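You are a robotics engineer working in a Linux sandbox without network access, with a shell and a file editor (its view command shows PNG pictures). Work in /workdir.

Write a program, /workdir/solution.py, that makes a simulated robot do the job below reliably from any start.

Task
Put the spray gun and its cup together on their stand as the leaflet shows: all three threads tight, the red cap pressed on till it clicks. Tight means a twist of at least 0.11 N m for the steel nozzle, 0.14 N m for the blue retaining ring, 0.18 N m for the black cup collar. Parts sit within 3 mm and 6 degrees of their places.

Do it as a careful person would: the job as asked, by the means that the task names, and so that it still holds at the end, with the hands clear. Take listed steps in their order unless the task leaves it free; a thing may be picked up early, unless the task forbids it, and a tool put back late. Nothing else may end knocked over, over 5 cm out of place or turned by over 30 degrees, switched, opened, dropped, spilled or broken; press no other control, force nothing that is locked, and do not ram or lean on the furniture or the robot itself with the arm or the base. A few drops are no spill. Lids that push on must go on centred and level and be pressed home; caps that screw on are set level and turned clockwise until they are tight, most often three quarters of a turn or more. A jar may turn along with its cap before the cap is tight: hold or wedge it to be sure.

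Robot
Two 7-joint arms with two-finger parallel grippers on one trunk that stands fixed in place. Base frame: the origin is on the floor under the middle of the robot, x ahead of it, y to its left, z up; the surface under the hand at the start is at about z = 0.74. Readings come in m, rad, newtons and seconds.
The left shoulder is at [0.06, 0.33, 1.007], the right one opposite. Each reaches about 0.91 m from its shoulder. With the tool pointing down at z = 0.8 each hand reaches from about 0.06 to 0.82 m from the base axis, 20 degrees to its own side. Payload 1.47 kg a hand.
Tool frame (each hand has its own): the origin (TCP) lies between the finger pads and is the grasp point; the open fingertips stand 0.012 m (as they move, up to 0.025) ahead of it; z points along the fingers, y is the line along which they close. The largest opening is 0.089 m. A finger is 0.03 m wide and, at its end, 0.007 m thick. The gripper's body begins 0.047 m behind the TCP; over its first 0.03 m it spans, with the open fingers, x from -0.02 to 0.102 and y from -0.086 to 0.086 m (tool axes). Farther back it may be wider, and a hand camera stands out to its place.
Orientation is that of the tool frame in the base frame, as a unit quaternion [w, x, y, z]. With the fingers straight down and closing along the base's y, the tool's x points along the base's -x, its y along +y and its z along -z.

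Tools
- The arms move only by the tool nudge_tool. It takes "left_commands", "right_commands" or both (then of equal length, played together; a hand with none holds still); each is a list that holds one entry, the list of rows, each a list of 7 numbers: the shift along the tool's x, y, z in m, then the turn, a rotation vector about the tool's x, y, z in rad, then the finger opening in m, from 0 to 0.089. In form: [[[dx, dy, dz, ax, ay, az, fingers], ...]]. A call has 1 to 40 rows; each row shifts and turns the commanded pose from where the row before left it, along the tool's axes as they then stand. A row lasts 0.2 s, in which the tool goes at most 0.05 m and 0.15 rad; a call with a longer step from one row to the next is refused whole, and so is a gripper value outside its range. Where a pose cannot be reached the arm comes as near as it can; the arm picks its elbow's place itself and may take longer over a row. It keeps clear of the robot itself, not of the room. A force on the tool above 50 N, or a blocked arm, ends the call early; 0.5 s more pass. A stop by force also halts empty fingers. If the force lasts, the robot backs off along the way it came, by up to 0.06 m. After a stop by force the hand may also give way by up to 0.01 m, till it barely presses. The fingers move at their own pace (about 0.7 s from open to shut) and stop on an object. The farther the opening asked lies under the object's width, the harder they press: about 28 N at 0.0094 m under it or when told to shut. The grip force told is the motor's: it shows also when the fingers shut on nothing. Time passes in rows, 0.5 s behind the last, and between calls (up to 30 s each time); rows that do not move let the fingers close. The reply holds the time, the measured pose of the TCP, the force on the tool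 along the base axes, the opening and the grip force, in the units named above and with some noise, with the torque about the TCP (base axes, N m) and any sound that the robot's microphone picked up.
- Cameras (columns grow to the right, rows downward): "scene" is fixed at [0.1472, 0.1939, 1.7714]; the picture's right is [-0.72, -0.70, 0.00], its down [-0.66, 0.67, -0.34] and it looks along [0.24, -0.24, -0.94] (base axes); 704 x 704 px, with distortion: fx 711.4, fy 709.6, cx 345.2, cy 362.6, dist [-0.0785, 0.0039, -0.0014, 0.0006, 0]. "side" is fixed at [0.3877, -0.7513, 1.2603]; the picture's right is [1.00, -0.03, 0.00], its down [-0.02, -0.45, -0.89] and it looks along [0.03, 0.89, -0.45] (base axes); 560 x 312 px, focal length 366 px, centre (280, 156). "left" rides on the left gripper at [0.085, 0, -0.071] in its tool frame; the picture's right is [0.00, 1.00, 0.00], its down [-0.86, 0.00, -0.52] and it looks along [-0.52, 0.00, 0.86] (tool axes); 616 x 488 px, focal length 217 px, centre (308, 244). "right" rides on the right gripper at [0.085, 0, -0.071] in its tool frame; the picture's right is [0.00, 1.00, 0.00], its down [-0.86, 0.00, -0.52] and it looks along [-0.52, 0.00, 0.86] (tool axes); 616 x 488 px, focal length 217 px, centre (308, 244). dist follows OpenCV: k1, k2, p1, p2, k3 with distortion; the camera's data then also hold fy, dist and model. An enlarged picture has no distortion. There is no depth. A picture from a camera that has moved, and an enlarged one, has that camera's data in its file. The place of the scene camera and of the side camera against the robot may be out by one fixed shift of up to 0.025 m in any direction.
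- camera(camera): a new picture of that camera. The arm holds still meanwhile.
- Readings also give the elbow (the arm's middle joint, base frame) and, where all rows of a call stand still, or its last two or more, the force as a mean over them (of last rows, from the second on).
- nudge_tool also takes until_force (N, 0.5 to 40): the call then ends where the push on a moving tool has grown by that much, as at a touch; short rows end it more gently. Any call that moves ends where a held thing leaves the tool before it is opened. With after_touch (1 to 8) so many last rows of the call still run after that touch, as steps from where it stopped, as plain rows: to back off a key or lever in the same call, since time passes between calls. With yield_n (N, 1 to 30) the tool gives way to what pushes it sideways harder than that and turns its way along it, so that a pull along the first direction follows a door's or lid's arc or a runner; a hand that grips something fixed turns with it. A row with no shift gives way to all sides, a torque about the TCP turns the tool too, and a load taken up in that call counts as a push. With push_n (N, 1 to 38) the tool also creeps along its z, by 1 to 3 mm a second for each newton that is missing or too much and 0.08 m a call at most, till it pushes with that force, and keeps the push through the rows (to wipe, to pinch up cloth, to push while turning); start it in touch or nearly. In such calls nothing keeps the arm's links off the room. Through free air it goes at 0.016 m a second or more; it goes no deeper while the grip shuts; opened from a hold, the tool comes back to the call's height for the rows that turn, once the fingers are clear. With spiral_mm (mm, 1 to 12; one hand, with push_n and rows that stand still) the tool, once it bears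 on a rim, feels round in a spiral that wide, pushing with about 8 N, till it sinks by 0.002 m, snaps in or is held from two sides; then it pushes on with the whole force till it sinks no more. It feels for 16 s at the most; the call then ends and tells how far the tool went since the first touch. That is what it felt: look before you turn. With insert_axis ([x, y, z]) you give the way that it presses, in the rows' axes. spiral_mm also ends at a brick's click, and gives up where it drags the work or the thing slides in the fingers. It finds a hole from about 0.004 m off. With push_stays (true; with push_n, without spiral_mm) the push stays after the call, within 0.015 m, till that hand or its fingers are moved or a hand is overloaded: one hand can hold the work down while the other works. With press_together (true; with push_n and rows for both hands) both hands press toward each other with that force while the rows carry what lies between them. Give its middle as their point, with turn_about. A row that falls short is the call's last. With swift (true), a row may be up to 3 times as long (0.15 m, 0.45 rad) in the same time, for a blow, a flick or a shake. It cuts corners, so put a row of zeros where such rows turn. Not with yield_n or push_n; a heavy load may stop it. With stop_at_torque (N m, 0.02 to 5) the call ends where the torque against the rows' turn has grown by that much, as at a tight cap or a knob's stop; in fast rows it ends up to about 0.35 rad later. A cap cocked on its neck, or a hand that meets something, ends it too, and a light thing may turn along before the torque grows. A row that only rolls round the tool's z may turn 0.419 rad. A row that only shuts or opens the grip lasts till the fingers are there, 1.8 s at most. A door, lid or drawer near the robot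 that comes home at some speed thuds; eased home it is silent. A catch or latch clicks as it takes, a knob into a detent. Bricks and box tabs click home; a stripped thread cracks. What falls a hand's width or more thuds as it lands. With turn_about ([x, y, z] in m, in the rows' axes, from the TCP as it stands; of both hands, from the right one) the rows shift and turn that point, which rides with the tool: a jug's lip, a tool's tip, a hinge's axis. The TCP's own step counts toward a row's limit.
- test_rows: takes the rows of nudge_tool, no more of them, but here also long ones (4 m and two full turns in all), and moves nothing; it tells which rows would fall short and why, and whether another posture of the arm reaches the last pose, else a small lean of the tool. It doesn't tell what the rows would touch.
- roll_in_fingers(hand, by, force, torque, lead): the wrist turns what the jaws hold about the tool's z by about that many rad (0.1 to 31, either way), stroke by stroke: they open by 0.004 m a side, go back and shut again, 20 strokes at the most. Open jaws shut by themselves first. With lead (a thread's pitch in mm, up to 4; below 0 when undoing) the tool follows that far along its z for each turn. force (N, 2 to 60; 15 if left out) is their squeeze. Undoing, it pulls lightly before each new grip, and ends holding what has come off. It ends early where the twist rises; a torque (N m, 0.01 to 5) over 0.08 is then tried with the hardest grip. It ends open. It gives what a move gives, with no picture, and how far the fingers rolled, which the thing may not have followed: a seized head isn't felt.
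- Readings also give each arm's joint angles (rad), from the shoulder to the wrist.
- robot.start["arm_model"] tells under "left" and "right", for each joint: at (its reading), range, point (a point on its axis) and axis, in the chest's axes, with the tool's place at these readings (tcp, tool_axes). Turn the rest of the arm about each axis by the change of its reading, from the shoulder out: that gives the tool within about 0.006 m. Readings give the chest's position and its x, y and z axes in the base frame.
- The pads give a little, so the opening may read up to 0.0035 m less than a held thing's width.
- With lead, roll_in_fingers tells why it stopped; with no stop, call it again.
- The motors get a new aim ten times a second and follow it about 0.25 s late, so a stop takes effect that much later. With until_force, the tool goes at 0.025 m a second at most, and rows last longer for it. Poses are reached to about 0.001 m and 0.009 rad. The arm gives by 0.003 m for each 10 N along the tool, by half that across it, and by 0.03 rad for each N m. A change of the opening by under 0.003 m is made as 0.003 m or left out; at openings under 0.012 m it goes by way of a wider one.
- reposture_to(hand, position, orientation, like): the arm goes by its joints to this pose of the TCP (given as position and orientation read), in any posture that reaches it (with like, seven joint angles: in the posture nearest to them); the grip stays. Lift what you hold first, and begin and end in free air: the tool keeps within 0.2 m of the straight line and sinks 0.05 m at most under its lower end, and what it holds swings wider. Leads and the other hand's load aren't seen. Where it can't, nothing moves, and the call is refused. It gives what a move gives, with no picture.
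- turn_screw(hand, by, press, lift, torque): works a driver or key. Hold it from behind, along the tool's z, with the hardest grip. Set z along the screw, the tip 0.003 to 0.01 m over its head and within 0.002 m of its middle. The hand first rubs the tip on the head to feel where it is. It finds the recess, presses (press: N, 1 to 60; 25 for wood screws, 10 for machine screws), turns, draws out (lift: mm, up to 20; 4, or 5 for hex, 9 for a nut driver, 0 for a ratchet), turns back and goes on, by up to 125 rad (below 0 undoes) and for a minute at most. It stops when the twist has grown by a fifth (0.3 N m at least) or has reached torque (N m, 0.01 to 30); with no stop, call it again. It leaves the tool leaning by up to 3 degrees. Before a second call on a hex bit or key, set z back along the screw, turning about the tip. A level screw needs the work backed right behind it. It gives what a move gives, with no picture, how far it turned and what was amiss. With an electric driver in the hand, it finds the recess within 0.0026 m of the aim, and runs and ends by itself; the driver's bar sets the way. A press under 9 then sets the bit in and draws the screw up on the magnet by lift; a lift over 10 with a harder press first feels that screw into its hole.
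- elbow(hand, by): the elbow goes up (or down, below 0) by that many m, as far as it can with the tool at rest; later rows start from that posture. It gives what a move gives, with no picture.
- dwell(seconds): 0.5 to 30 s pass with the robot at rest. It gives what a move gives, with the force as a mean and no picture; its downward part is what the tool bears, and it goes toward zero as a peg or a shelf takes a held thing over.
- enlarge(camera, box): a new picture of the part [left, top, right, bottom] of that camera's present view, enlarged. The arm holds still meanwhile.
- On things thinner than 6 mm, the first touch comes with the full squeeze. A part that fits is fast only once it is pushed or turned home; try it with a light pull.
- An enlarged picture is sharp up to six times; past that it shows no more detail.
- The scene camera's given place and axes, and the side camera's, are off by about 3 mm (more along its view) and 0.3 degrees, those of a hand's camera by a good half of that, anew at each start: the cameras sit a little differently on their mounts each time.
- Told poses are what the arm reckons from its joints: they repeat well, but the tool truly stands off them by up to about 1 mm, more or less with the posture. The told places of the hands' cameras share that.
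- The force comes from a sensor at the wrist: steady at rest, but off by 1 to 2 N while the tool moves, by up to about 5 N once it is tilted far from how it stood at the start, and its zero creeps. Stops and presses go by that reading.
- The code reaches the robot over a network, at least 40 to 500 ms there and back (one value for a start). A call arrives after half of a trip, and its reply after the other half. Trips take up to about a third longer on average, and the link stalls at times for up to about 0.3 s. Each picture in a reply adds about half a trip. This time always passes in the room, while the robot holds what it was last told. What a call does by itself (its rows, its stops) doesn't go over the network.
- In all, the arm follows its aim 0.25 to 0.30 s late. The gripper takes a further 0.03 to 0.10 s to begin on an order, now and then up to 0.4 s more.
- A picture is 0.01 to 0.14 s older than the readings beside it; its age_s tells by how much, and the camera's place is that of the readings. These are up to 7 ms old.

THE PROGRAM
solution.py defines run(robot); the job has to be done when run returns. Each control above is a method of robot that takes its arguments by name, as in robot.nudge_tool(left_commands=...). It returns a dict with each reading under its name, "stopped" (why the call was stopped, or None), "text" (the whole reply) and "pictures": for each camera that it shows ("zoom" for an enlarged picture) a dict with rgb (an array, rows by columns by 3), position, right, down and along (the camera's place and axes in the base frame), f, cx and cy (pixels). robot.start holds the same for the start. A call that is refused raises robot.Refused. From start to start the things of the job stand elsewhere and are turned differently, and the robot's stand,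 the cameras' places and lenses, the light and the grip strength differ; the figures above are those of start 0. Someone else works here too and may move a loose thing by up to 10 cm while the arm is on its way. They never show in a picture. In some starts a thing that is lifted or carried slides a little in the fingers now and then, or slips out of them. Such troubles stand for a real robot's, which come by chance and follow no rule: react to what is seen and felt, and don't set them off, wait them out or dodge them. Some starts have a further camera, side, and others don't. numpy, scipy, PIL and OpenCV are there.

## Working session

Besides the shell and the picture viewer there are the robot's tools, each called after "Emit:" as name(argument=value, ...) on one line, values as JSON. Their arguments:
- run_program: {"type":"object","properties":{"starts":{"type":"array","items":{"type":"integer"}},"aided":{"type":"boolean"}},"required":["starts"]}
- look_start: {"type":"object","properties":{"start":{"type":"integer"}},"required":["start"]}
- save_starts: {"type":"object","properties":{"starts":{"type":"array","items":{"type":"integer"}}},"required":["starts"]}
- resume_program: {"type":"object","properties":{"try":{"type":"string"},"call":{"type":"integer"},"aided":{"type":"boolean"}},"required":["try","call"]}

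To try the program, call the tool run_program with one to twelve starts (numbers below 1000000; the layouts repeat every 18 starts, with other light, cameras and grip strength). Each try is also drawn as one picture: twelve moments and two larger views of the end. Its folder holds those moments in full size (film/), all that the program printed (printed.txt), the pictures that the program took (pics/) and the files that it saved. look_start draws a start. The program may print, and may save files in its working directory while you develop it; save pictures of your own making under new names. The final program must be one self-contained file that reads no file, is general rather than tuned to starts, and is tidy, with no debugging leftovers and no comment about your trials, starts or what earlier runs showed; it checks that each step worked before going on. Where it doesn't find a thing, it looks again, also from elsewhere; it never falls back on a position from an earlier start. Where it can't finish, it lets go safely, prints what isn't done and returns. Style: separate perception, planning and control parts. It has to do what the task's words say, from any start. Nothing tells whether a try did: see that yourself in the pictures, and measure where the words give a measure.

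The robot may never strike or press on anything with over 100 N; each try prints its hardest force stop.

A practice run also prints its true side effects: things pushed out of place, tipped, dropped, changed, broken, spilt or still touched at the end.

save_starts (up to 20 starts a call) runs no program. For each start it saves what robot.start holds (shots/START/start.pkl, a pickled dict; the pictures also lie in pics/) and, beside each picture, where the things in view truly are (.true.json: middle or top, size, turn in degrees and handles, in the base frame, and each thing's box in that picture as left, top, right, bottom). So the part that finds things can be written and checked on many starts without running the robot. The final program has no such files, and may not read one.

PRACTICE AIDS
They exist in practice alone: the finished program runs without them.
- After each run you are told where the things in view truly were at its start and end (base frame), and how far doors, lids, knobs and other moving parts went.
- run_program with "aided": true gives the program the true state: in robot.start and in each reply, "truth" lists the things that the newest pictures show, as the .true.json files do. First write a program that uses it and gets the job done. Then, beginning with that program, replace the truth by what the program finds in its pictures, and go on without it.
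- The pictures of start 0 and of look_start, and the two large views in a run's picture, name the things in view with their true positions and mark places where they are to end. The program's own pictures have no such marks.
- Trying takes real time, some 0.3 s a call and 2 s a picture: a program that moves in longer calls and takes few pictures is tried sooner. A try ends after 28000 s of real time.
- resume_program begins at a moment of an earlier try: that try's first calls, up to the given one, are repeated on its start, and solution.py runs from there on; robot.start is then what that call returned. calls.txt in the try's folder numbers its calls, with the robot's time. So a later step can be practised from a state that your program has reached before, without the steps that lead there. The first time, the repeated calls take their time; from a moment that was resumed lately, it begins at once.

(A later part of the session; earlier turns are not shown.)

```bash
cd /workdir; cat src/a_geometry.py src/b_parts.py
```

```text
"""Assemble the spray gun and its cup on their stand, in the leaflet's order."""

from contextlib import suppress
from dataclasses import dataclass, replace
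from functools import cached_property, lru_cache
from itertools import cycle, product

import cv2
import numpy as np
from scipy.optimize import least_squares
from scipy.spatial import cKDTree
from scipy.spatial.transform import Rotation

# =============================================================================
# Geometry
# =============================================================================

MM = 0.001
GOLDEN_ANGLE = np.pi * (3 - np.sqrt(5))
UP = np.array([0.0, 0.0, 1.0])
TOOL_DOWN = np.diag([-1.0, 1.0, -1.0])


def turn(vector):
    """Rotation matrix of a rotation vector."""
    return Rotation.from_rotvec(vector).as_matrix()


def turn_vector(matrix):
    return Rotation.from_matrix(matrix).as_rotvec()


def norm(vectors):
    return np.linalg.norm(vectors, axis=-1)


def unit(vectors):
    return vectors / np.maximum(norm(vectors), 1e-12)[..., None]


def heading(angle):
    return np.array([np.cos(angle), np.sin(angle), 0.0])


def leaning(bearing, tilt):
    """Axes whose z is tilted towards a bearing, and whose y is level."""
    return turn(UP * bearing) @ turn([0, tilt, 0])


def wrap(angle, period=2 * np.pi):
    return (angle + period / 2) % period - period / 2


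class Pose:
    """A frame: its origin and its axes (as columns) in a parent frame."""

    def __init__(self, origin, axes=None):
        self.origin = np.array(origin, float)
        self.axes = np.eye(3) if axes is None else np.array(axes, float)

    def outward(self, points):
        return np.asarray(points) @ self.axes.T + self.origin

    def inward(self, points):
        return (np.asarray(points) - self.origin) @ self.axes

    def __mul__(self, other):
        return Pose(self.outward(other.origin), self.axes @ other.axes)

    def inverse(self):
        return Pose(-self.origin @ self.axes, self.axes.T)

    def shifted(self, shift):
        return Pose(self.origin + shift, self.axes)

    def at_height(self, z):
        return Pose([self.origin[0], self.origin[1], z], self.axes)

    @property
    def tilt(self):
        """Angle between the frame's z axis and the vertical line."""
        return float(np.arccos(min(1.0, abs(self.axes[2, 2]))))


class Shape:
    """A solid of revolution, given by its closed (radius, height) outline in mm."""

    CELL = 0.1 * MM

    def __init__(self, outline):
        self.outline = np.array(outline, float) * MM
        self.radius, self.height = self.outline.max(axis=0)
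        self.low = self.outline[:, 1].min()
        cells = np.round((self.outline - [0, self.low]) / self.CELL).astype(np.int32)
        section = np.zeros((cells[:, 1].max() + 3, cells[:, 0].max() + 3), np.uint8)
        cv2.fillPoly(section, [cells], 1)
        self.section = cv2.erode(section, np.ones((3, 3), np.uint8)).astype(bool)

    @property
    def profile(self):
        """Points (radius, height) all along each side of the outline."""
        return np.linspace(self.outline, np.roll(self.outline, -1, axis=0), 200, axis=1)

    def inner_points(self, count):
        """Points that are spread evenly through the solid."""
        rows, columns = np.nonzero(self.section)
        volume = np.cumsum(columns + 0.5)
        chosen = np.searchsorted(volume, (np.arange(count) + 0.5) / count * volume[-1])
        radii, angles = columns[chosen] * self.CELL, np.arange(count) * GOLDEN_ANGLE
        return np.stack([radii * np.cos(angles), radii * np.sin(angles), rows[chosen] * self.CELL + self.low], 1)

    def skin(self, count):
        """Points that are spread evenly over the surface."""
        profile = self.profile
        area = np.cumsum(profile[..., 0] * norm(profile[:, -1:] - profile[:, :1]))
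        radii, heights = profile.reshape(-1, 2)[np.searchsorted(area, (np.arange(count) + 0.5) / count * area[-1])].T
        angles = np.arange(count) * GOLDEN_ANGLE
        return np.stack([radii * np.cos(angles), radii * np.sin(angles), heights], 1)

    def rims(self, spacing=3 * MM):
        """Points on the circles that the outline's corners sweep."""
        return np.array([r * heading(angle) + z * UP for r, z in self.outline
                         for angle in np.linspace(0, 2 * np.pi, int(2 * np.pi * r / spacing) + 2)])

    def hang(self, axes):
        """How far the solid reaches below its origin when it has these axes."""
        return float((self.outline @ [norm(axes[2, :2]), -axes[2, 2]]).max())

    @cached_property
    def resting_tilts(self):
        """The tilts at which the solid lies on one of the longer sides of its hull."""
        hull = cv2.convexHull(np.float32([*self.outline, *self.outline * [-1, 1]]))[:, 0]
        sides = np.roll(hull, -1, axis=0) - hull
        return np.arccos(unit(sides)[norm(sides) > 6 * MM, 0])

    def hides(self, points, eye):
        """Which points does the solid hide from the eye? All in the solid's frame."""
        steps = np.arange(0.4 * MM, 2 * self.radius + self.height - self.low, 0.5 * MM)
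        along = points[:, None] + unit(eye - points)[:, None] * steps[:, None]
        rows = np.round((along[..., 2] - self.low) / self.CELL).astype(int)
        columns = np.round(norm(along[..., :2]) / self.CELL).astype(int)
        last_row, last_column = np.array(self.section.shape) - 1
        inside = self.section[np.clip(rows, 0, last_row), np.minimum(columns, last_column)]
        return (inside & (rows > 0)).any(axis=1)

    def edges(self, eye, spacing=MM):
        """Points and directions of the creases and contours that the eye can see."""
        points, directions = [], []
        bearing, distance = np.arctan2(eye[1], eye[0]), max(norm(eye[:2]), 1e-6)
        for (r, z), (next_r, next_z) in zip(self.outline, np.roll(self.outline, -1, axis=0)):
            if r > 0:
                angles = np.linspace(0, 2 * np.pi, max(16, int(2 * np.pi * r / spacing)), endpoint=False)
                c, s = np.cos(angles), np.sin(angles)
                points.append(np.stack([r * c, r * s, np.full_like(c, z)], 1))
                directions.append(np.stack([-s, c, 0 * c], 1))
            if next_z - z > 2 * MM and r > 0:
                cosine = (r + (next_r - r) / (next_z - z) * (eye[2] - z)) / distance
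                for angle in bearing + np.arccos(cosine) * np.array([-1, 1]) if abs(cosine) < 1 else []:
                    start, end = r * heading(angle) + z * UP, next_r * heading(angle) + next_z * UP
                    shares = np.linspace(0, 1, max(3, int(norm(end - start) / spacing) + 2))[1:-1, None]
                    points.append(start + shares * (end - start))
                    directions.append(np.tile(unit(end - start), (len(shares), 1)))
        points, directions = np.concatenate(points), np.concatenate(directions)
        seen = ~self.hides(points, eye)
        return points[seen], directions[seen]


def grid_over(area, step, z):
    """Level grid of points between a low and a high corner."""
    xs, ys = (np.linspace(low, high, round((high - low) / step) + 1) for low, high in np.transpose(area)[:2])
    return np.stack(np.meshgrid(xs, ys, [z], indexing="ij"), -1)[:, :, 0]


def box_corners(boxes):
    return np.stack([boxes[:, choice, [0, 1, 2]] for choice in product((0, 1), repeat=3)], axis=1)


def box_points(box):
    """Points all over the top of a box and at its lower corners."""
    top = grid_over(box, 4 * MM, box[1][2])
    return np.concatenate([top.reshape(-1, 3), top[[0, 0, -1, -1], [0, -1, 0, -1]] - UP * (box[1][2] - box[0][2])])


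def fingertip_lead(opening):
    """How far the fingertips stand ahead of the TCP; the fingers swing on a linkage."""
    return np.sqrt(0.055 ** 2 - (opening / 2 - 0.0089) ** 2) - 0.030


def hand_boxes(opening):
    """The hand as boxes (low corner, high corner) in the tool frame: fingertips first, the camera last."""
    tip, pad = fingertip_lead(opening), opening / 2
    finger = [((-0.015, pad, tip - 0.011), (0.015, pad + 0.007, tip)),
              ((-0.015, pad, tip - 0.040), (0.015, pad + 0.0135, tip - 0.010)),
              ((-0.015, pad, tip - 0.056), (0.015, pad + 0.022, tip - 0.040)),
              ((-0.009, pad, tip - 0.095), (0.009, pad + 0.036, tip - 0.052)),
              ((-0.009, pad, tip - 0.095), (0.009, pad + 0.050, tip - 0.060))]
    fingers = [box for low, high in finger
               for box in ((low, high), ((low[0], -high[1], low[2]), (high[0], -low[1], high[2])))]
    body = [((-0.030, -0.055, -0.100), (0.030, 0.055, -0.048)),
            ((-0.038, -0.052, -0.160), (0.038, 0.052, -0.100)),
            ((-0.050, -0.055, -0.230), (0.050, 0.055, -0.160)),
            ((-0.059, -0.020, -0.122), (-0.030, 0.020, -0.081)),
            ((0.030, -0.010, -0.130), (0.080, 0.010, -0.090)),
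            ((0.068, -0.021, -0.102), (0.110, 0.021, -0.062))]
    return np.array(fingers + body)


def boxes_hide(boxes, points, eye):
    """Which points do the boxes hide from the eye? All in the boxes' frame."""
    way = (points - eye)[:, None]
    way = np.where(np.abs(way) < 1e-9, 1e-9, way)
    first, second = (boxes[:, 0] - eye) / way, (boxes[:, 1] - eye) / way
    enter, leave = np.minimum(first, second).max(-1), np.maximum(first, second).min(-1)
    return ((enter < leave) & (enter < 1) & (leave > 0)).any(axis=1)


# =============================================================================
# The things of the job
# =============================================================================

BENCH = 0.740
PLATE = BENCH + 0.008
NECK = BENCH + 0.144
SEAT_FROM_GUN = 0.105
PITCH = 0.0015
THREAD_TURN = 3 * 2 * np.pi


@dataclass(frozen=True, eq=False)
class Part:
    """A loose part. Lengths are in m; the colour is (brightness, red - green, green - blue) against wood."""

    name: str
    shape: Shape
    colour: tuple
    clarity: float          # share of its outline's edges that a picture usually shows
    width: float            # between the jaws
    tips: float             # height of the fingertips over its foot while it is held
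    home: str               # "gun" or "seat"
    rest: float             # height of its foot over that of its home once it is fitted
    entry: float            # height of its foot over that of its home as it starts to go on
    perch: float = 0.0      # height of its foot over the bench where it is kept
    twist: float = 0.0      # torque that makes its thread tight
    room: float = -1.0      # height over its home down to which the fingertips have room; it slides on by itself
    ledge: float = 0.0      # height of a rim of its own that lies under the fingertips
    horns: float = 0.0      # by how much it stands out above its round shape
    reversible: bool = False

    @property
    def middle(self):
        return UP * self.shape.height / 2

    @property
    def size(self):
        """Radius of the ball round its middle that holds it."""
        return float(np.hypot(self.shape.radius, self.shape.height / 2))

    @property
    def grip_top(self):
        """The height up to which it is wide enough for the jaws."""
        radii, heights = self.shape.outline.T
        return heights[radii > self.width / 2 - MM].max()

    @cached_property
    def tipping_angle(self):
        """The greatest tilt from which it falls back onto its foot."""
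        radii, heights = self.shape.outline.T
        return np.arctan2(radii[heights < 2 * MM].max(), self.shape.inner_points(50)[:, 2].mean())

    def colour_misfit(self, tints):
        """Squared distance, in tolerances, of colours from its own."""
        tolerance = np.array([0.17, 0.025, 0.03]) + np.array([0.15, 0.15, 0.2]) * np.hypot(*self.colour[1:])
        return (((tints - self.colour) / tolerance) ** 2).sum(axis=-1)

    def fits_between(self, opening):
        return -0.0035 < opening - self.width < 0.003


GUN_HEAD = Shape([(0, -30), (16.5, -30), (16.5, -18), (7.5, -18), (7.5, -1.2), (6.5, 0), (5.7, 0),
                  (4.9, -1.2), (4.9, -28), (0, -28)])
CUP_SEAT = Shape([(26.3, 0), (30.9, 0), (30.9, 12.8), (29.9, 13.8), (27.9, 13.8), (26.3, 12.3)])
COILS = Shape([(3.2, 0)] + [(4.2, z) for z in np.linspace(0, 24, 17)] + [(3.2, 24)])

HORN_TOP = np.array([(7.1, -3.3, 36.7), (11.6, -3.3, 36.7), (11.6, 3.3, 36.7), (7.1, 3.3, 36.7)]) * MM

# The parts block round the gasket's axis, with x away from the needle: its upper deck, lower deck and rails.
NEEDLE_FROM_GASKET = 0.055
BLOCK_BOXES = np.array([[(-0.125, -0.020, BENCH), (-0.035, 0.020, BENCH + 0.016)],
                        [(-0.035, -0.020, BENCH), (0.025, 0.020, BENCH + 0.008)],
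                        [(-0.008, -0.020, BENCH), (0.008, 0.020, BENCH + 0.016)]])

# In the stand's frame, which has the gun on its z axis and x towards the seat; boxes by low and high corner.
STAND_MIDDLE, STAND_HALF_SIZE = 0.011, np.array([0.139, 0.042])
BENCH_TOP = np.array([(-0.318, -0.330), (0.450, 0.226)])
STAND_BOXES = np.array([[(-0.128, -0.042, BENCH), (0.150, 0.042, PLATE)],
                        [(-0.150, -0.010, 0.775), (-0.110, 0.010, 0.815)],
                        [(-0.115, -0.016, PLATE), (-0.075, 0.016, 0.832)],
                        [(-0.080, -0.012, 0.790), (-0.015, 0.012, 0.845)],
                        [(0.015, -0.011, 0.790), (0.042, 0.011, 0.847)],
                        [(-0.019, -0.019, PLATE), (0.019, 0.019, 0.800)],
                        [(-0.014, -0.014, 0.800), (0.014, 0.014, 0.855)],
                        [(-0.010, 0.010, 0.780), (0.010, 0.030, 0.800)]])

SPRING = Part("needle spring", Shape([(3.2, 0), (4.5, 0), (4.5, 24), (3.2, 24)]),
              (-0.27, -0.07, -0.12), 0.6, 0.009, 0.010, "gun", -0.070, 0.0, room=0.0015, reversible=True)
NEEDLE = Part("paint needle", Shape([(0, 0), (4.5, 0), (4.5, 33), (2, 35), (2, 54), (0.7, 59), (0, 59)]),
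              (-0.72, 0.22, 0.64), 0.6, 0.009, 0.015, "gun", -0.046, 0.0, perch=0.006, room=0.0015)
GASKET = Part("white gasket", Shape([(7.9, 0.6), (15, 0.6), (15, 2.4), (7.9, 2.4)]),
              (0.42, -0.13, -0.20), 0.95, 0.030, -0.004, "gun", -0.018, 0.0, perch=0.016, room=-0.0175,
              reversible=True)
BAFFLE = Part("black baffle ring", Shape([(7.9, 0.7), (15, 0.7), (15, 8.3), (14.3, 9), (7.9, 9)]),
              (-0.63, -0.09, -0.17), 0.87, 0.030, 0.002, "gun", -0.015, 0.0, reversible=True)
NOZZLE = Part("steel nozzle", Shape([(7.7, 0), (10.5, 0), (10.5, 11), (6, 15), (5.2, 21), (1.2, 24), (0, 24), (0, 8), (7.7, 8)]),
              (-0.25, -0.08, -0.14), 0.72, 0.021, 0.003, "gun", -0.006, -0.0015, twist=0.11)
AIR_CAP = Part("brass air cap", Shape([(11.2, 0), (15.4, 0), (15.4, 4), (13.5, 4), (13.5, 24), (11, 28),
                                       (1.8, 28), (1.8, 22), (11.2, 22)]),
               (-0.38, 0.12, 0.75), 0.75, 0.027, 0.007, "gun", -0.006, 0.005, ledge=0.0045, horns=0.0087)
RING = Part("blue retaining ring", Shape([(17.1, 0), (20.5, 0), (21.2, 1), (21.2, 23.9), (19.8, 25.5),
                                          (13.9, 25.5), (13.9, 21.7), (17.1, 21.7)]),
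            (-0.65, -0.58, -0.62), 0.8, 0.043, 0.005, "gun", -0.024, -0.0195, twist=0.14)
CUP = Part("grey outer cup", Shape([(0, 0), (24, 0), (25.8, 1.7), (25.8, 63.8), (23.6, 63.8), (22.6, 62.8),
                                    (22.6, 4.3), (0, 4.3)]),
           (-0.42, -0.12, -0.17), 0.75, 0.051, 0.040, "seat", 0.0, 0.014)
LINER = Part("white cup liner", Shape([(0, 0), (20, 0), (22.1, 2.8), (22.1, 56), (25.2, 56), (25.2, 57.8),
                                       (20.4, 57.8), (19.6, 56.8), (19.6, 3.4), (0, 3.4)]),
             (0.03, -0.09, -0.14), 0.82, 0.049, 0.044, "seat", 0.008, 0.064, room=0.066)
STRAINER = Part("green strainer", Shape([(16.5, 0), (19.2, 0), (19.2, 6), (25.4, 6), (25.4, 8), (18, 8), (18, 12),
                                         (17, 13), (16, 13), (16, 7), (6, 7), (6, 21), (5, 22), (0, 22), (0, 6), (16.5, 6)]),
                (-0.35, -0.44, 0.06), 0.75, 0.012, 0.014, "seat", 0.060, 0.066, ledge=0.013)
LID = Part("yellow cup lid", Shape([(18.5, 0), (25.4, 0), (25.4, 3), (21.4, 3), (21.4, 18), (8, 24), (8, 36),
                                    (4.3, 36), (4.3, 22), (18.5, 16)]),
           (-0.18, 0.05, 0.70), 0.85, 0.043, 0.0055, "seat", 0.068, 0.073, ledge=0.004)
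COLLAR = Part("black cup collar", Shape([(25.9, 0), (29, 0), (29.8, 1), (29.8, 14.7), (28.8, 15.7), (22, 15.7),
                                         (22, 12.1), (25.9, 12.1)]),
              (-0.85, -0.08, -0.15), 0.87, 0.060, 0.003, "seat", 0.0577, 0.0622, twist=0.18)
RED_CAP = Part("red spout cap", Shape([(8.5, 0), (10.9, 0), (10.9, 14.5), (9.5, 16.5), (0, 16.5), (0, 13), (8.5, 13)]),
               (-0.44, 0.70, -0.13), 0.82, 0.022, 0.003, "seat", 0.0968, 0.104)

LEAFLET_ORDER = (SPRING, NEEDLE, GASKET, BAFFLE, NOZZLE, AIR_CAP, RING, CUP, LINER, STRAINER, LID, COLLAR, RED_CAP)
```

```bash
cd /workdir; cat src/c_fitting.py src/k_arm.py
```

```text
# =============================================================================
# Perception: fitting shapes to pictures
# =============================================================================

def sample(image, pixels):
    """Values of an image at (column, row) places; the border is repeated."""
    flat = (pixels.reshape(-1, 2) - 0.5).astype(np.float32)
    grid = np.resize(flat, (-(-len(flat) // 1024), 1024, 2))
    values = cv2.remap(image, grid, None, cv2.INTER_LINEAR, borderMode=cv2.BORDER_REPLICATE)
    return values.reshape(-1, *image.shape[2:])[:len(flat)].reshape(pixels.shape[:-1] + image.shape[2:])


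def camera_axes(picture):
    return Rotation.from_matrix(np.stack([picture["right"], picture["down"], picture["along"]], 1)).as_matrix()


class View:
    """A picture of a hand's camera, with the pose of that hand and its opening."""

    def __init__(self, picture, tool, opening, mount_error):
        self.picture, self.rgb = picture, picture["rgb"]
        self.focal = picture["f"]
        self.centre = np.array([picture["cx"], picture["cy"]])
        self.size = np.array(self.rgb.shape[1::-1])
        self.told = Pose(picture["position"], camera_axes(picture))
        self.tool, self.opening = tool, opening
        self.camera = self.corrected(mount_error)
        self._tensors = {}

    def corrected(self, mount_error):
        """The camera's pose, given its shift and turn on the mount in its own axes."""
        return self.told * Pose(mount_error[:3], turn(mount_error[3:]))

    def project(self, points, camera=None):
        local = (camera or self.camera).inward(points)
        return self.centre + self.focal * local[..., :2] / np.maximum(local[..., 2:], 1e-3)

    def pixels_per_metre(self, point):
        return self.focal / max(self.camera.inward(point)[2], 1e-3)

    def shows(self, points, margin=0.5 * MM):
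        """Which points lie inside the picture and are not hidden by the hand itself?"""
        pixels = self.project(points)
        inside = ((pixels > 3) & (pixels < self.size - 3)).all(axis=-1)
        boxes = hand_boxes(self.opening)[:-2] + np.array([-margin, margin])[:, None]
        return inside & ~boxes_hide(boxes, self.tool.inward(points), self.tool.inward(self.camera.origin))

    def outlines(self, bodies, margin=3):
        """Mask of the picture's pixels that are covered by convex bodies, each given by its points."""
        mask = np.zeros(self.rgb.shape[:2], np.uint8)
        for body in bodies:
            cv2.fillConvexPoly(mask, cv2.convexHull(np.round(self.project(body)).astype(np.int32)), 1)
        return cv2.dilate(mask, np.ones((2 * margin + 1,) * 2, np.uint8)).astype(np.float32)

    def contrast(self, pixels, normals, blur):
        """Squared colour gradient across and along an edge, in units of the picture's grain."""
        blur = round(blur * 4) / 4
        if blur not in self._tensors:
            image = cv2.GaussianBlur(np.log(self.rgb.astype(np.float32) + 25), (0, 0), blur)
            dx, dy = (cv2.Sobel(image, cv2.CV_32F, *order, scale=blur / 8) for order in ((1, 0), (0, 1)))
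            tensor = np.stack([(dx * dx).sum(2), (dx * dy).sum(2), (dy * dy).sum(2)], 2)
            self._tensors[blur] = tensor / (3 * np.median(tensor[..., 0] + tensor[..., 2]) + 0.025 ** 2)
        xx, xy, yy = np.moveaxis(sample(self._tensors[blur], pixels), -1, 0)
        across = np.maximum(xx * normals[..., 0] ** 2 + 2 * xy * normals[..., 0] * normals[..., 1]
                            + yy * normals[..., 1] ** 2, 0)
        return across, xx + yy - across

    def edge_score(self, pixels, normals, blur):
        """Near 1 on a clear edge with this normal, near -1 on one that crosses it."""
        across, along = self.contrast(pixels, normals, blur)
        return (across - along) / (across + along + 2 * np.sqrt(across) + 1)


@dataclass
class Fit:
    pose: Pose
    support: float          # share of the expected edges that the pictures show


def expected_edges(view, shape, pose, others=(), spacing=MM):
    """Edge points of a posed shape (in its own frame) that a view shows, and their normals in it."""
    points, directions = shape.edges(pose.inward(view.camera.origin), spacing)
    world = pose.outward(points)
    seen = view.shows(world)
    for other, other_pose in others:
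        seen &= ~other.hides(other_pose.inward(world), other_pose.inward(view.camera.origin))
    along = unit(view.project(pose.outward(points + 0.1 * MM * directions)) - view.project(world))
    return points[seen], np.stack([-along[seen, 1], along[seen, 0]], 1)


def edge_scores(view, shape, pose, shifts, step, others=(), pool=np.mean):
    """How well the shape's edges meet edges of the picture, for each shift of its pose."""
    points, normals = expected_edges(view, shape, pose, others, max(2 * step, shape.radius / 8))
    if len(points) < 12:
        return np.zeros(len(shifts))
    blur = np.clip(0.5 * step * view.pixels_per_metre(pose.origin), 1.0, 9.0)
    return pool(view.edge_score(view.project(pose.outward(points) + shifts[:, None]), normals, blur), axis=1)


def search(views, shape, pose, reach, others=(), directions=np.eye(3)[:2]):
    """Shift the pose along two directions, by up to reach, to where the edges fit best."""
    while True:
        step = max(reach / 12, 0.25 * MM)
        line = np.arange(-np.ceil(reach / step), np.ceil(reach / step) + 1) * step
        shifts = np.stack(np.meshgrid(line, line), -1).reshape(-1, 2) @ directions
        scores = sum(edge_scores(view, shape, pose, shifts, step, others) for view in views)
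        pose = pose.shifted(shifts[np.argmax(scores)])
        if step < 0.5 * MM:
            return pose
        reach = 2.5 * step


def snap(view, shape, pose, reach, others=()):
    """Find, for each expected edge point, the picture's edge within reach of it."""
    points, normals = expected_edges(view, shape, pose, others)
    if not len(points):
        return points, normals, normals, np.zeros(0)
    reach = max(reach * view.pixels_per_metre(pose.origin), 1.5)
    offsets = np.linspace(-reach, reach, 25)
    pixels = view.project(pose.outward(points))
    across, along = view.contrast(pixels[:, None] + normals[:, None] * offsets[:, None], normals[:, None], 1.25)
    strength = np.sqrt(across)
    inner = strength[:, 1:-1]
    peaks = (inner > strength[:, :-2]) & (inner >= strength[:, 2:]) & (across > 3 * along)[:, 1:-1]
    trust = peaks * inner ** 2 / (inner ** 2 + 1)
    best = np.argmax(trust * np.sqrt(inner) * np.exp(-1.5 * (offsets[1:-1] / reach) ** 2), axis=1)
    rows = np.arange(len(points))
    before, at, after = (strength[rows, best + k] for k in range(3))
    fraction = np.clip(0.5 * (before - after) / np.minimum(before - 2 * at + after, -1e-9), -0.5, 0.5)
    found = offsets[best + 1] + fraction * (offsets[1] - offsets[0])
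    return points, normals, pixels + normals * found[:, None], trust[rows, best]


def edge_misfit(view, matches, pose, camera=None):
    """Weighted distances (in units of 0.15 mm) between expected and found edges."""
    points, normals, found, trust = matches
    gaps = ((view.project(pose.outward(points), camera) - found) * normals).sum(axis=1)
    return np.sqrt(trust) * gaps / max(0.15 * MM * view.pixels_per_metre(pose.origin), 0.5)


def support(views, shape, pose, others=()):
    trust = np.concatenate([snap(view, shape, pose, 0.4 * MM, others)[3] for view in views])
    return float(trust.mean()) if len(trust) >= 20 else 0.0


def refine(views, shape, start, height_slack=0.0, tilt_slack=0.0, others=()):
    """Least-squares pose of a shape; the slacks tell how far its height and tilt may be off."""
    slack = np.array([0.02, 0.02, height_slack, tilt_slack, tilt_slack])
    free = slack > 0

    def posed(values):
        change = np.zeros(6)
        change[:5][free] = values * slack[free]
        return Pose(start.origin + change[:3], start.axes @ turn(change[3:]))

    def misfit(values):
        pose = posed(values)
        return np.concatenate([edge_misfit(v, m, pose) for v, m in zip(views, matches)] + [values] * 4)

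    values = np.zeros(free.sum())
    for reach in (1.0 * MM, 0.7 * MM, 0.5 * MM, 0.4 * MM):
        matches = [snap(view, shape, posed(values), reach, others) for view in views]
        values = least_squares(misfit, values, loss="cauchy", x_scale="jac", max_nfev=12).x
    return Fit(posed(values), support(views, shape, posed(values), others))


def locate(views, shape, guess, reach, height_slack=0.0, tilt_slack=0.0, others=()):
    return refine(views, shape, search(views, shape, guess, reach, others), height_slack, tilt_slack, others)


class Marks:
    """The edges that a hand's camera shows on a part just gripped; they tell later how far it has slid."""

    BLUR = 1.5

    def __init__(self, view, shape, pose):
        skin = shape.skin(12000)
        points = pose.outward(skin[~shape.hides(skin, pose.inward(view.camera.origin))])
        points = points[view.shows(points, margin=-MM)]
        angles = np.radians(np.arange(35, 146, 10))
        normals = np.stack([np.cos(angles), np.sin(angles)], 1)
        scores = view.edge_score(view.project(points)[:, None], normals, self.BLUR)
        best = np.argsort(-scores.max(axis=1))[:len(points) // 10]
        self.points, self.normals = view.tool.inward(points[best]), normals[scores[best].argmax(axis=1)]
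        self.score = scores[best].max(axis=1).mean()

    def slide(self, view):
        """How far down the marks have gone, and how well they match there."""
        slides = np.arange(-5, 22, 0.25) * MM
        pixels = view.project(view.tool.outward(self.points) - slides[:, None, None] * UP)
        scores = view.edge_score(pixels, self.normals, self.BLUR).mean(axis=1)
        return slides[np.argmax(scores)], scores.max() / self.score


# =============================================================================
# Control: one arm with its hand and camera
# =============================================================================

class Trouble(Exception):
    """A step did not go as planned."""


class Link:
    """The robot's controls, with its newest readings and all that it has heard."""

    def __init__(self, robot):
        self.robot, self.start = robot, robot.start
        self.readings, self.sounds = dict(robot.start), []

    def call(self, control, **arguments):
        try:
            reply = getattr(self.robot, control)(**arguments)
        except self.robot.Refused as refusal:
            raise Trouble(f"{control} was refused: {refusal}") from refusal
        self.readings.update(reply)
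        self.sounds += [line for line in reply["text"].splitlines() if line.startswith("heard")]
        return reply

    @property
    def heard_click(self):
        return any("snap" in sound or "click" in sound for sound in self.sounds)


class Arm:
    """Moves one hand along straight lines and takes pictures with its camera."""

    def __init__(self, link, side):
        self.link, self.side = link, side
        self.reach = Reach(side, link.start["arm_model"][side], link.start["chest position"])
        self.lens = link.start["pictures"][side]
        self.mount_error = np.zeros(6)
        self.asked_opening = min(self.opening, WIDE_OPEN)
        self.camera_in_tool = self.pose.inverse() * Pose(self.lens["position"], camera_axes(self.lens))

    # ---- readings ----

    def reading(self, name):
        return np.array(self.link.readings[f"{self.side}_{name}"], float)

    @property
    def pose(self):
        w, x, y, z = self.reading("orientation")
        return Pose(self.reading("position"), Rotation.from_quat([x, y, z, w]).as_matrix())

    @property
    def opening(self):
        return float(self.reading("gripper_width"))

    @property
    def grips(self):
        return self.reading("finger_force") > 4 and self.opening > 1.5 * MM

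    @property
    def twist(self):
        return float(self.reading("torque")[2])

    @property
    def elbow_is_out(self):
        return abs(self.reading("joint angles")[2]) > 0.8

    @property
    def roll(self):
        """The wrist's roll, with the whole turns taken from its joint."""
        by_joint = np.pi + self.reading("joint angles")[6] * (1 if self.side == "right" else -1)
        return by_joint + wrap(self.reach.roll_of(self.pose) - by_joint)

    # ---- pictures ----

    def _view(self, picture):
        """The camera's place is reckoned from the tool's, so that both share the arm's error."""
        placed = {**picture, "position": self.pose.outward(self.camera_in_tool.origin)}
        return View(placed, self.pose, self.opening, self.mount_error)

    def enlarge(self, centre, width):
        """An enlarged picture of the part of the camera's view that is so many pixels wide."""
        size = np.array(self.lens["rgb"].shape[1::-1])
        half = size * np.clip(width / size[0], 1 / 6, 1) / 2
        centre = np.clip(centre, half, size - half)
        box = np.round(np.concatenate([centre - half, centre + half])).astype(int).tolist()
        return self._view(self.link.call("enlarge", camera=self.side, box=box)["pictures"]["zoom"])

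    def look_at(self, point, radius):
        """An enlarged picture of a ball in space."""
        local = (self.pose * self.camera_in_tool).inward(point)
        depth = max(local[2], 0.03)
        centre = np.array([self.lens["cx"], self.lens["cy"]]) + self.lens["f"] * local[:2] / depth
        return self.enlarge(centre, 2.6 * self.lens["f"] * radius * norm(local) / depth ** 2)

    def tiles(self):
        """Four enlargements that cover the bench from a survey pose."""
        focal, centre = self.lens["f"], np.array([self.lens["cx"], self.lens["cy"]])
        outward = 1 if self.side == "left" else -1
        return [self.enlarge(centre + focal * np.array([across * outward, down]), 0.945 * focal)
                for across in (-0.66, 0.25) for down in (-0.75, -0.105)]

    # ---- motion ----

    def rows(self, waypoints, step=0.04):
        """Rows that lead through the waypoints and keep the wrist within its range."""
        rows, last, roll = [], self.pose, self.roll
        for goal in waypoints:
            for pose in self.reach.between(last, roll, goal, step):
                move = last.inverse() * pose
                rows.append([*move.origin.tolist(), *turn_vector(move.axes).tolist(), self.asked_opening])
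                last = pose
            roll = self.reach.roll_towards(goal, roll)
        return rows

    def still(self, count):
        return [[0.0] * 6 + [self.asked_opening]] * count

    def play(self, rows, **options):
        """Play rows; returns why they were stopped, or None."""
        for first in range(0, len(rows), 40):
            options[f"{self.side}_commands"] = [rows[first:first + 40]]
            stopped = self.link.call("nudge_tool", **options)["stopped"]
            if stopped:
                return stopped
        return None

    def move(self, *waypoints, step=0.04):
        """Go through free air."""
        for _ in range(3):
            stopped = self.play(self.rows(waypoints, step) + self.still(2))
            miss = self.pose.inverse() * waypoints[-1]
            if stopped:
                raise Trouble(f"the {self.side} arm was stopped: {stopped}")
            if norm(miss.origin) < 3 * MM and norm(turn_vector(miss.axes)) < 0.03:
                return
            waypoints = waypoints[-1:]
        raise Trouble(f"the {self.side} arm fell short by {norm(miss.origin):.3f} m")

    def settle(self, goal, tolerance=0.35 * MM):
        """Come as close to a nearby pose as the joints allow."""
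        for _ in range(4):
            miss = self.pose.inverse() * goal
            if norm(miss.origin * [1, 1, 0.5]) < tolerance and norm(turn_vector(miss.axes)) < 0.008:
                return
            self.play(self.rows([goal]) + self.still(1))

    def feel(self, goal, force, step=2 * MM):
        """Go slowly towards a pose till the push has grown by a force; tells whether it did."""
        return self.play(self.rows([goal], step) + self.still(2), until_force=force) is not None

    def back_off(self, distance):
        self.move(self.reach.drawn_in(self.pose.shifted(-self.pose.axes[:, 2] * distance)))

    def swing(self, goal):
        """Go to a pose by the joints, into the posture with the elbow up; the arm stays where it is if it can't."""
        x, y, z, w = Rotation.from_matrix(goal.axes).as_quat()
        with suppress(Trouble):
            self.link.call("reposture_to", hand=self.side, position=goal.origin.tolist(), orientation=[w, x, y, z],
                           like=self.reach.posture(goal))

    def set_opening(self, opening):
        self.asked_opening = float(np.clip(opening, 0, WIDE_OPEN))
        self.play(self.still(3))
```

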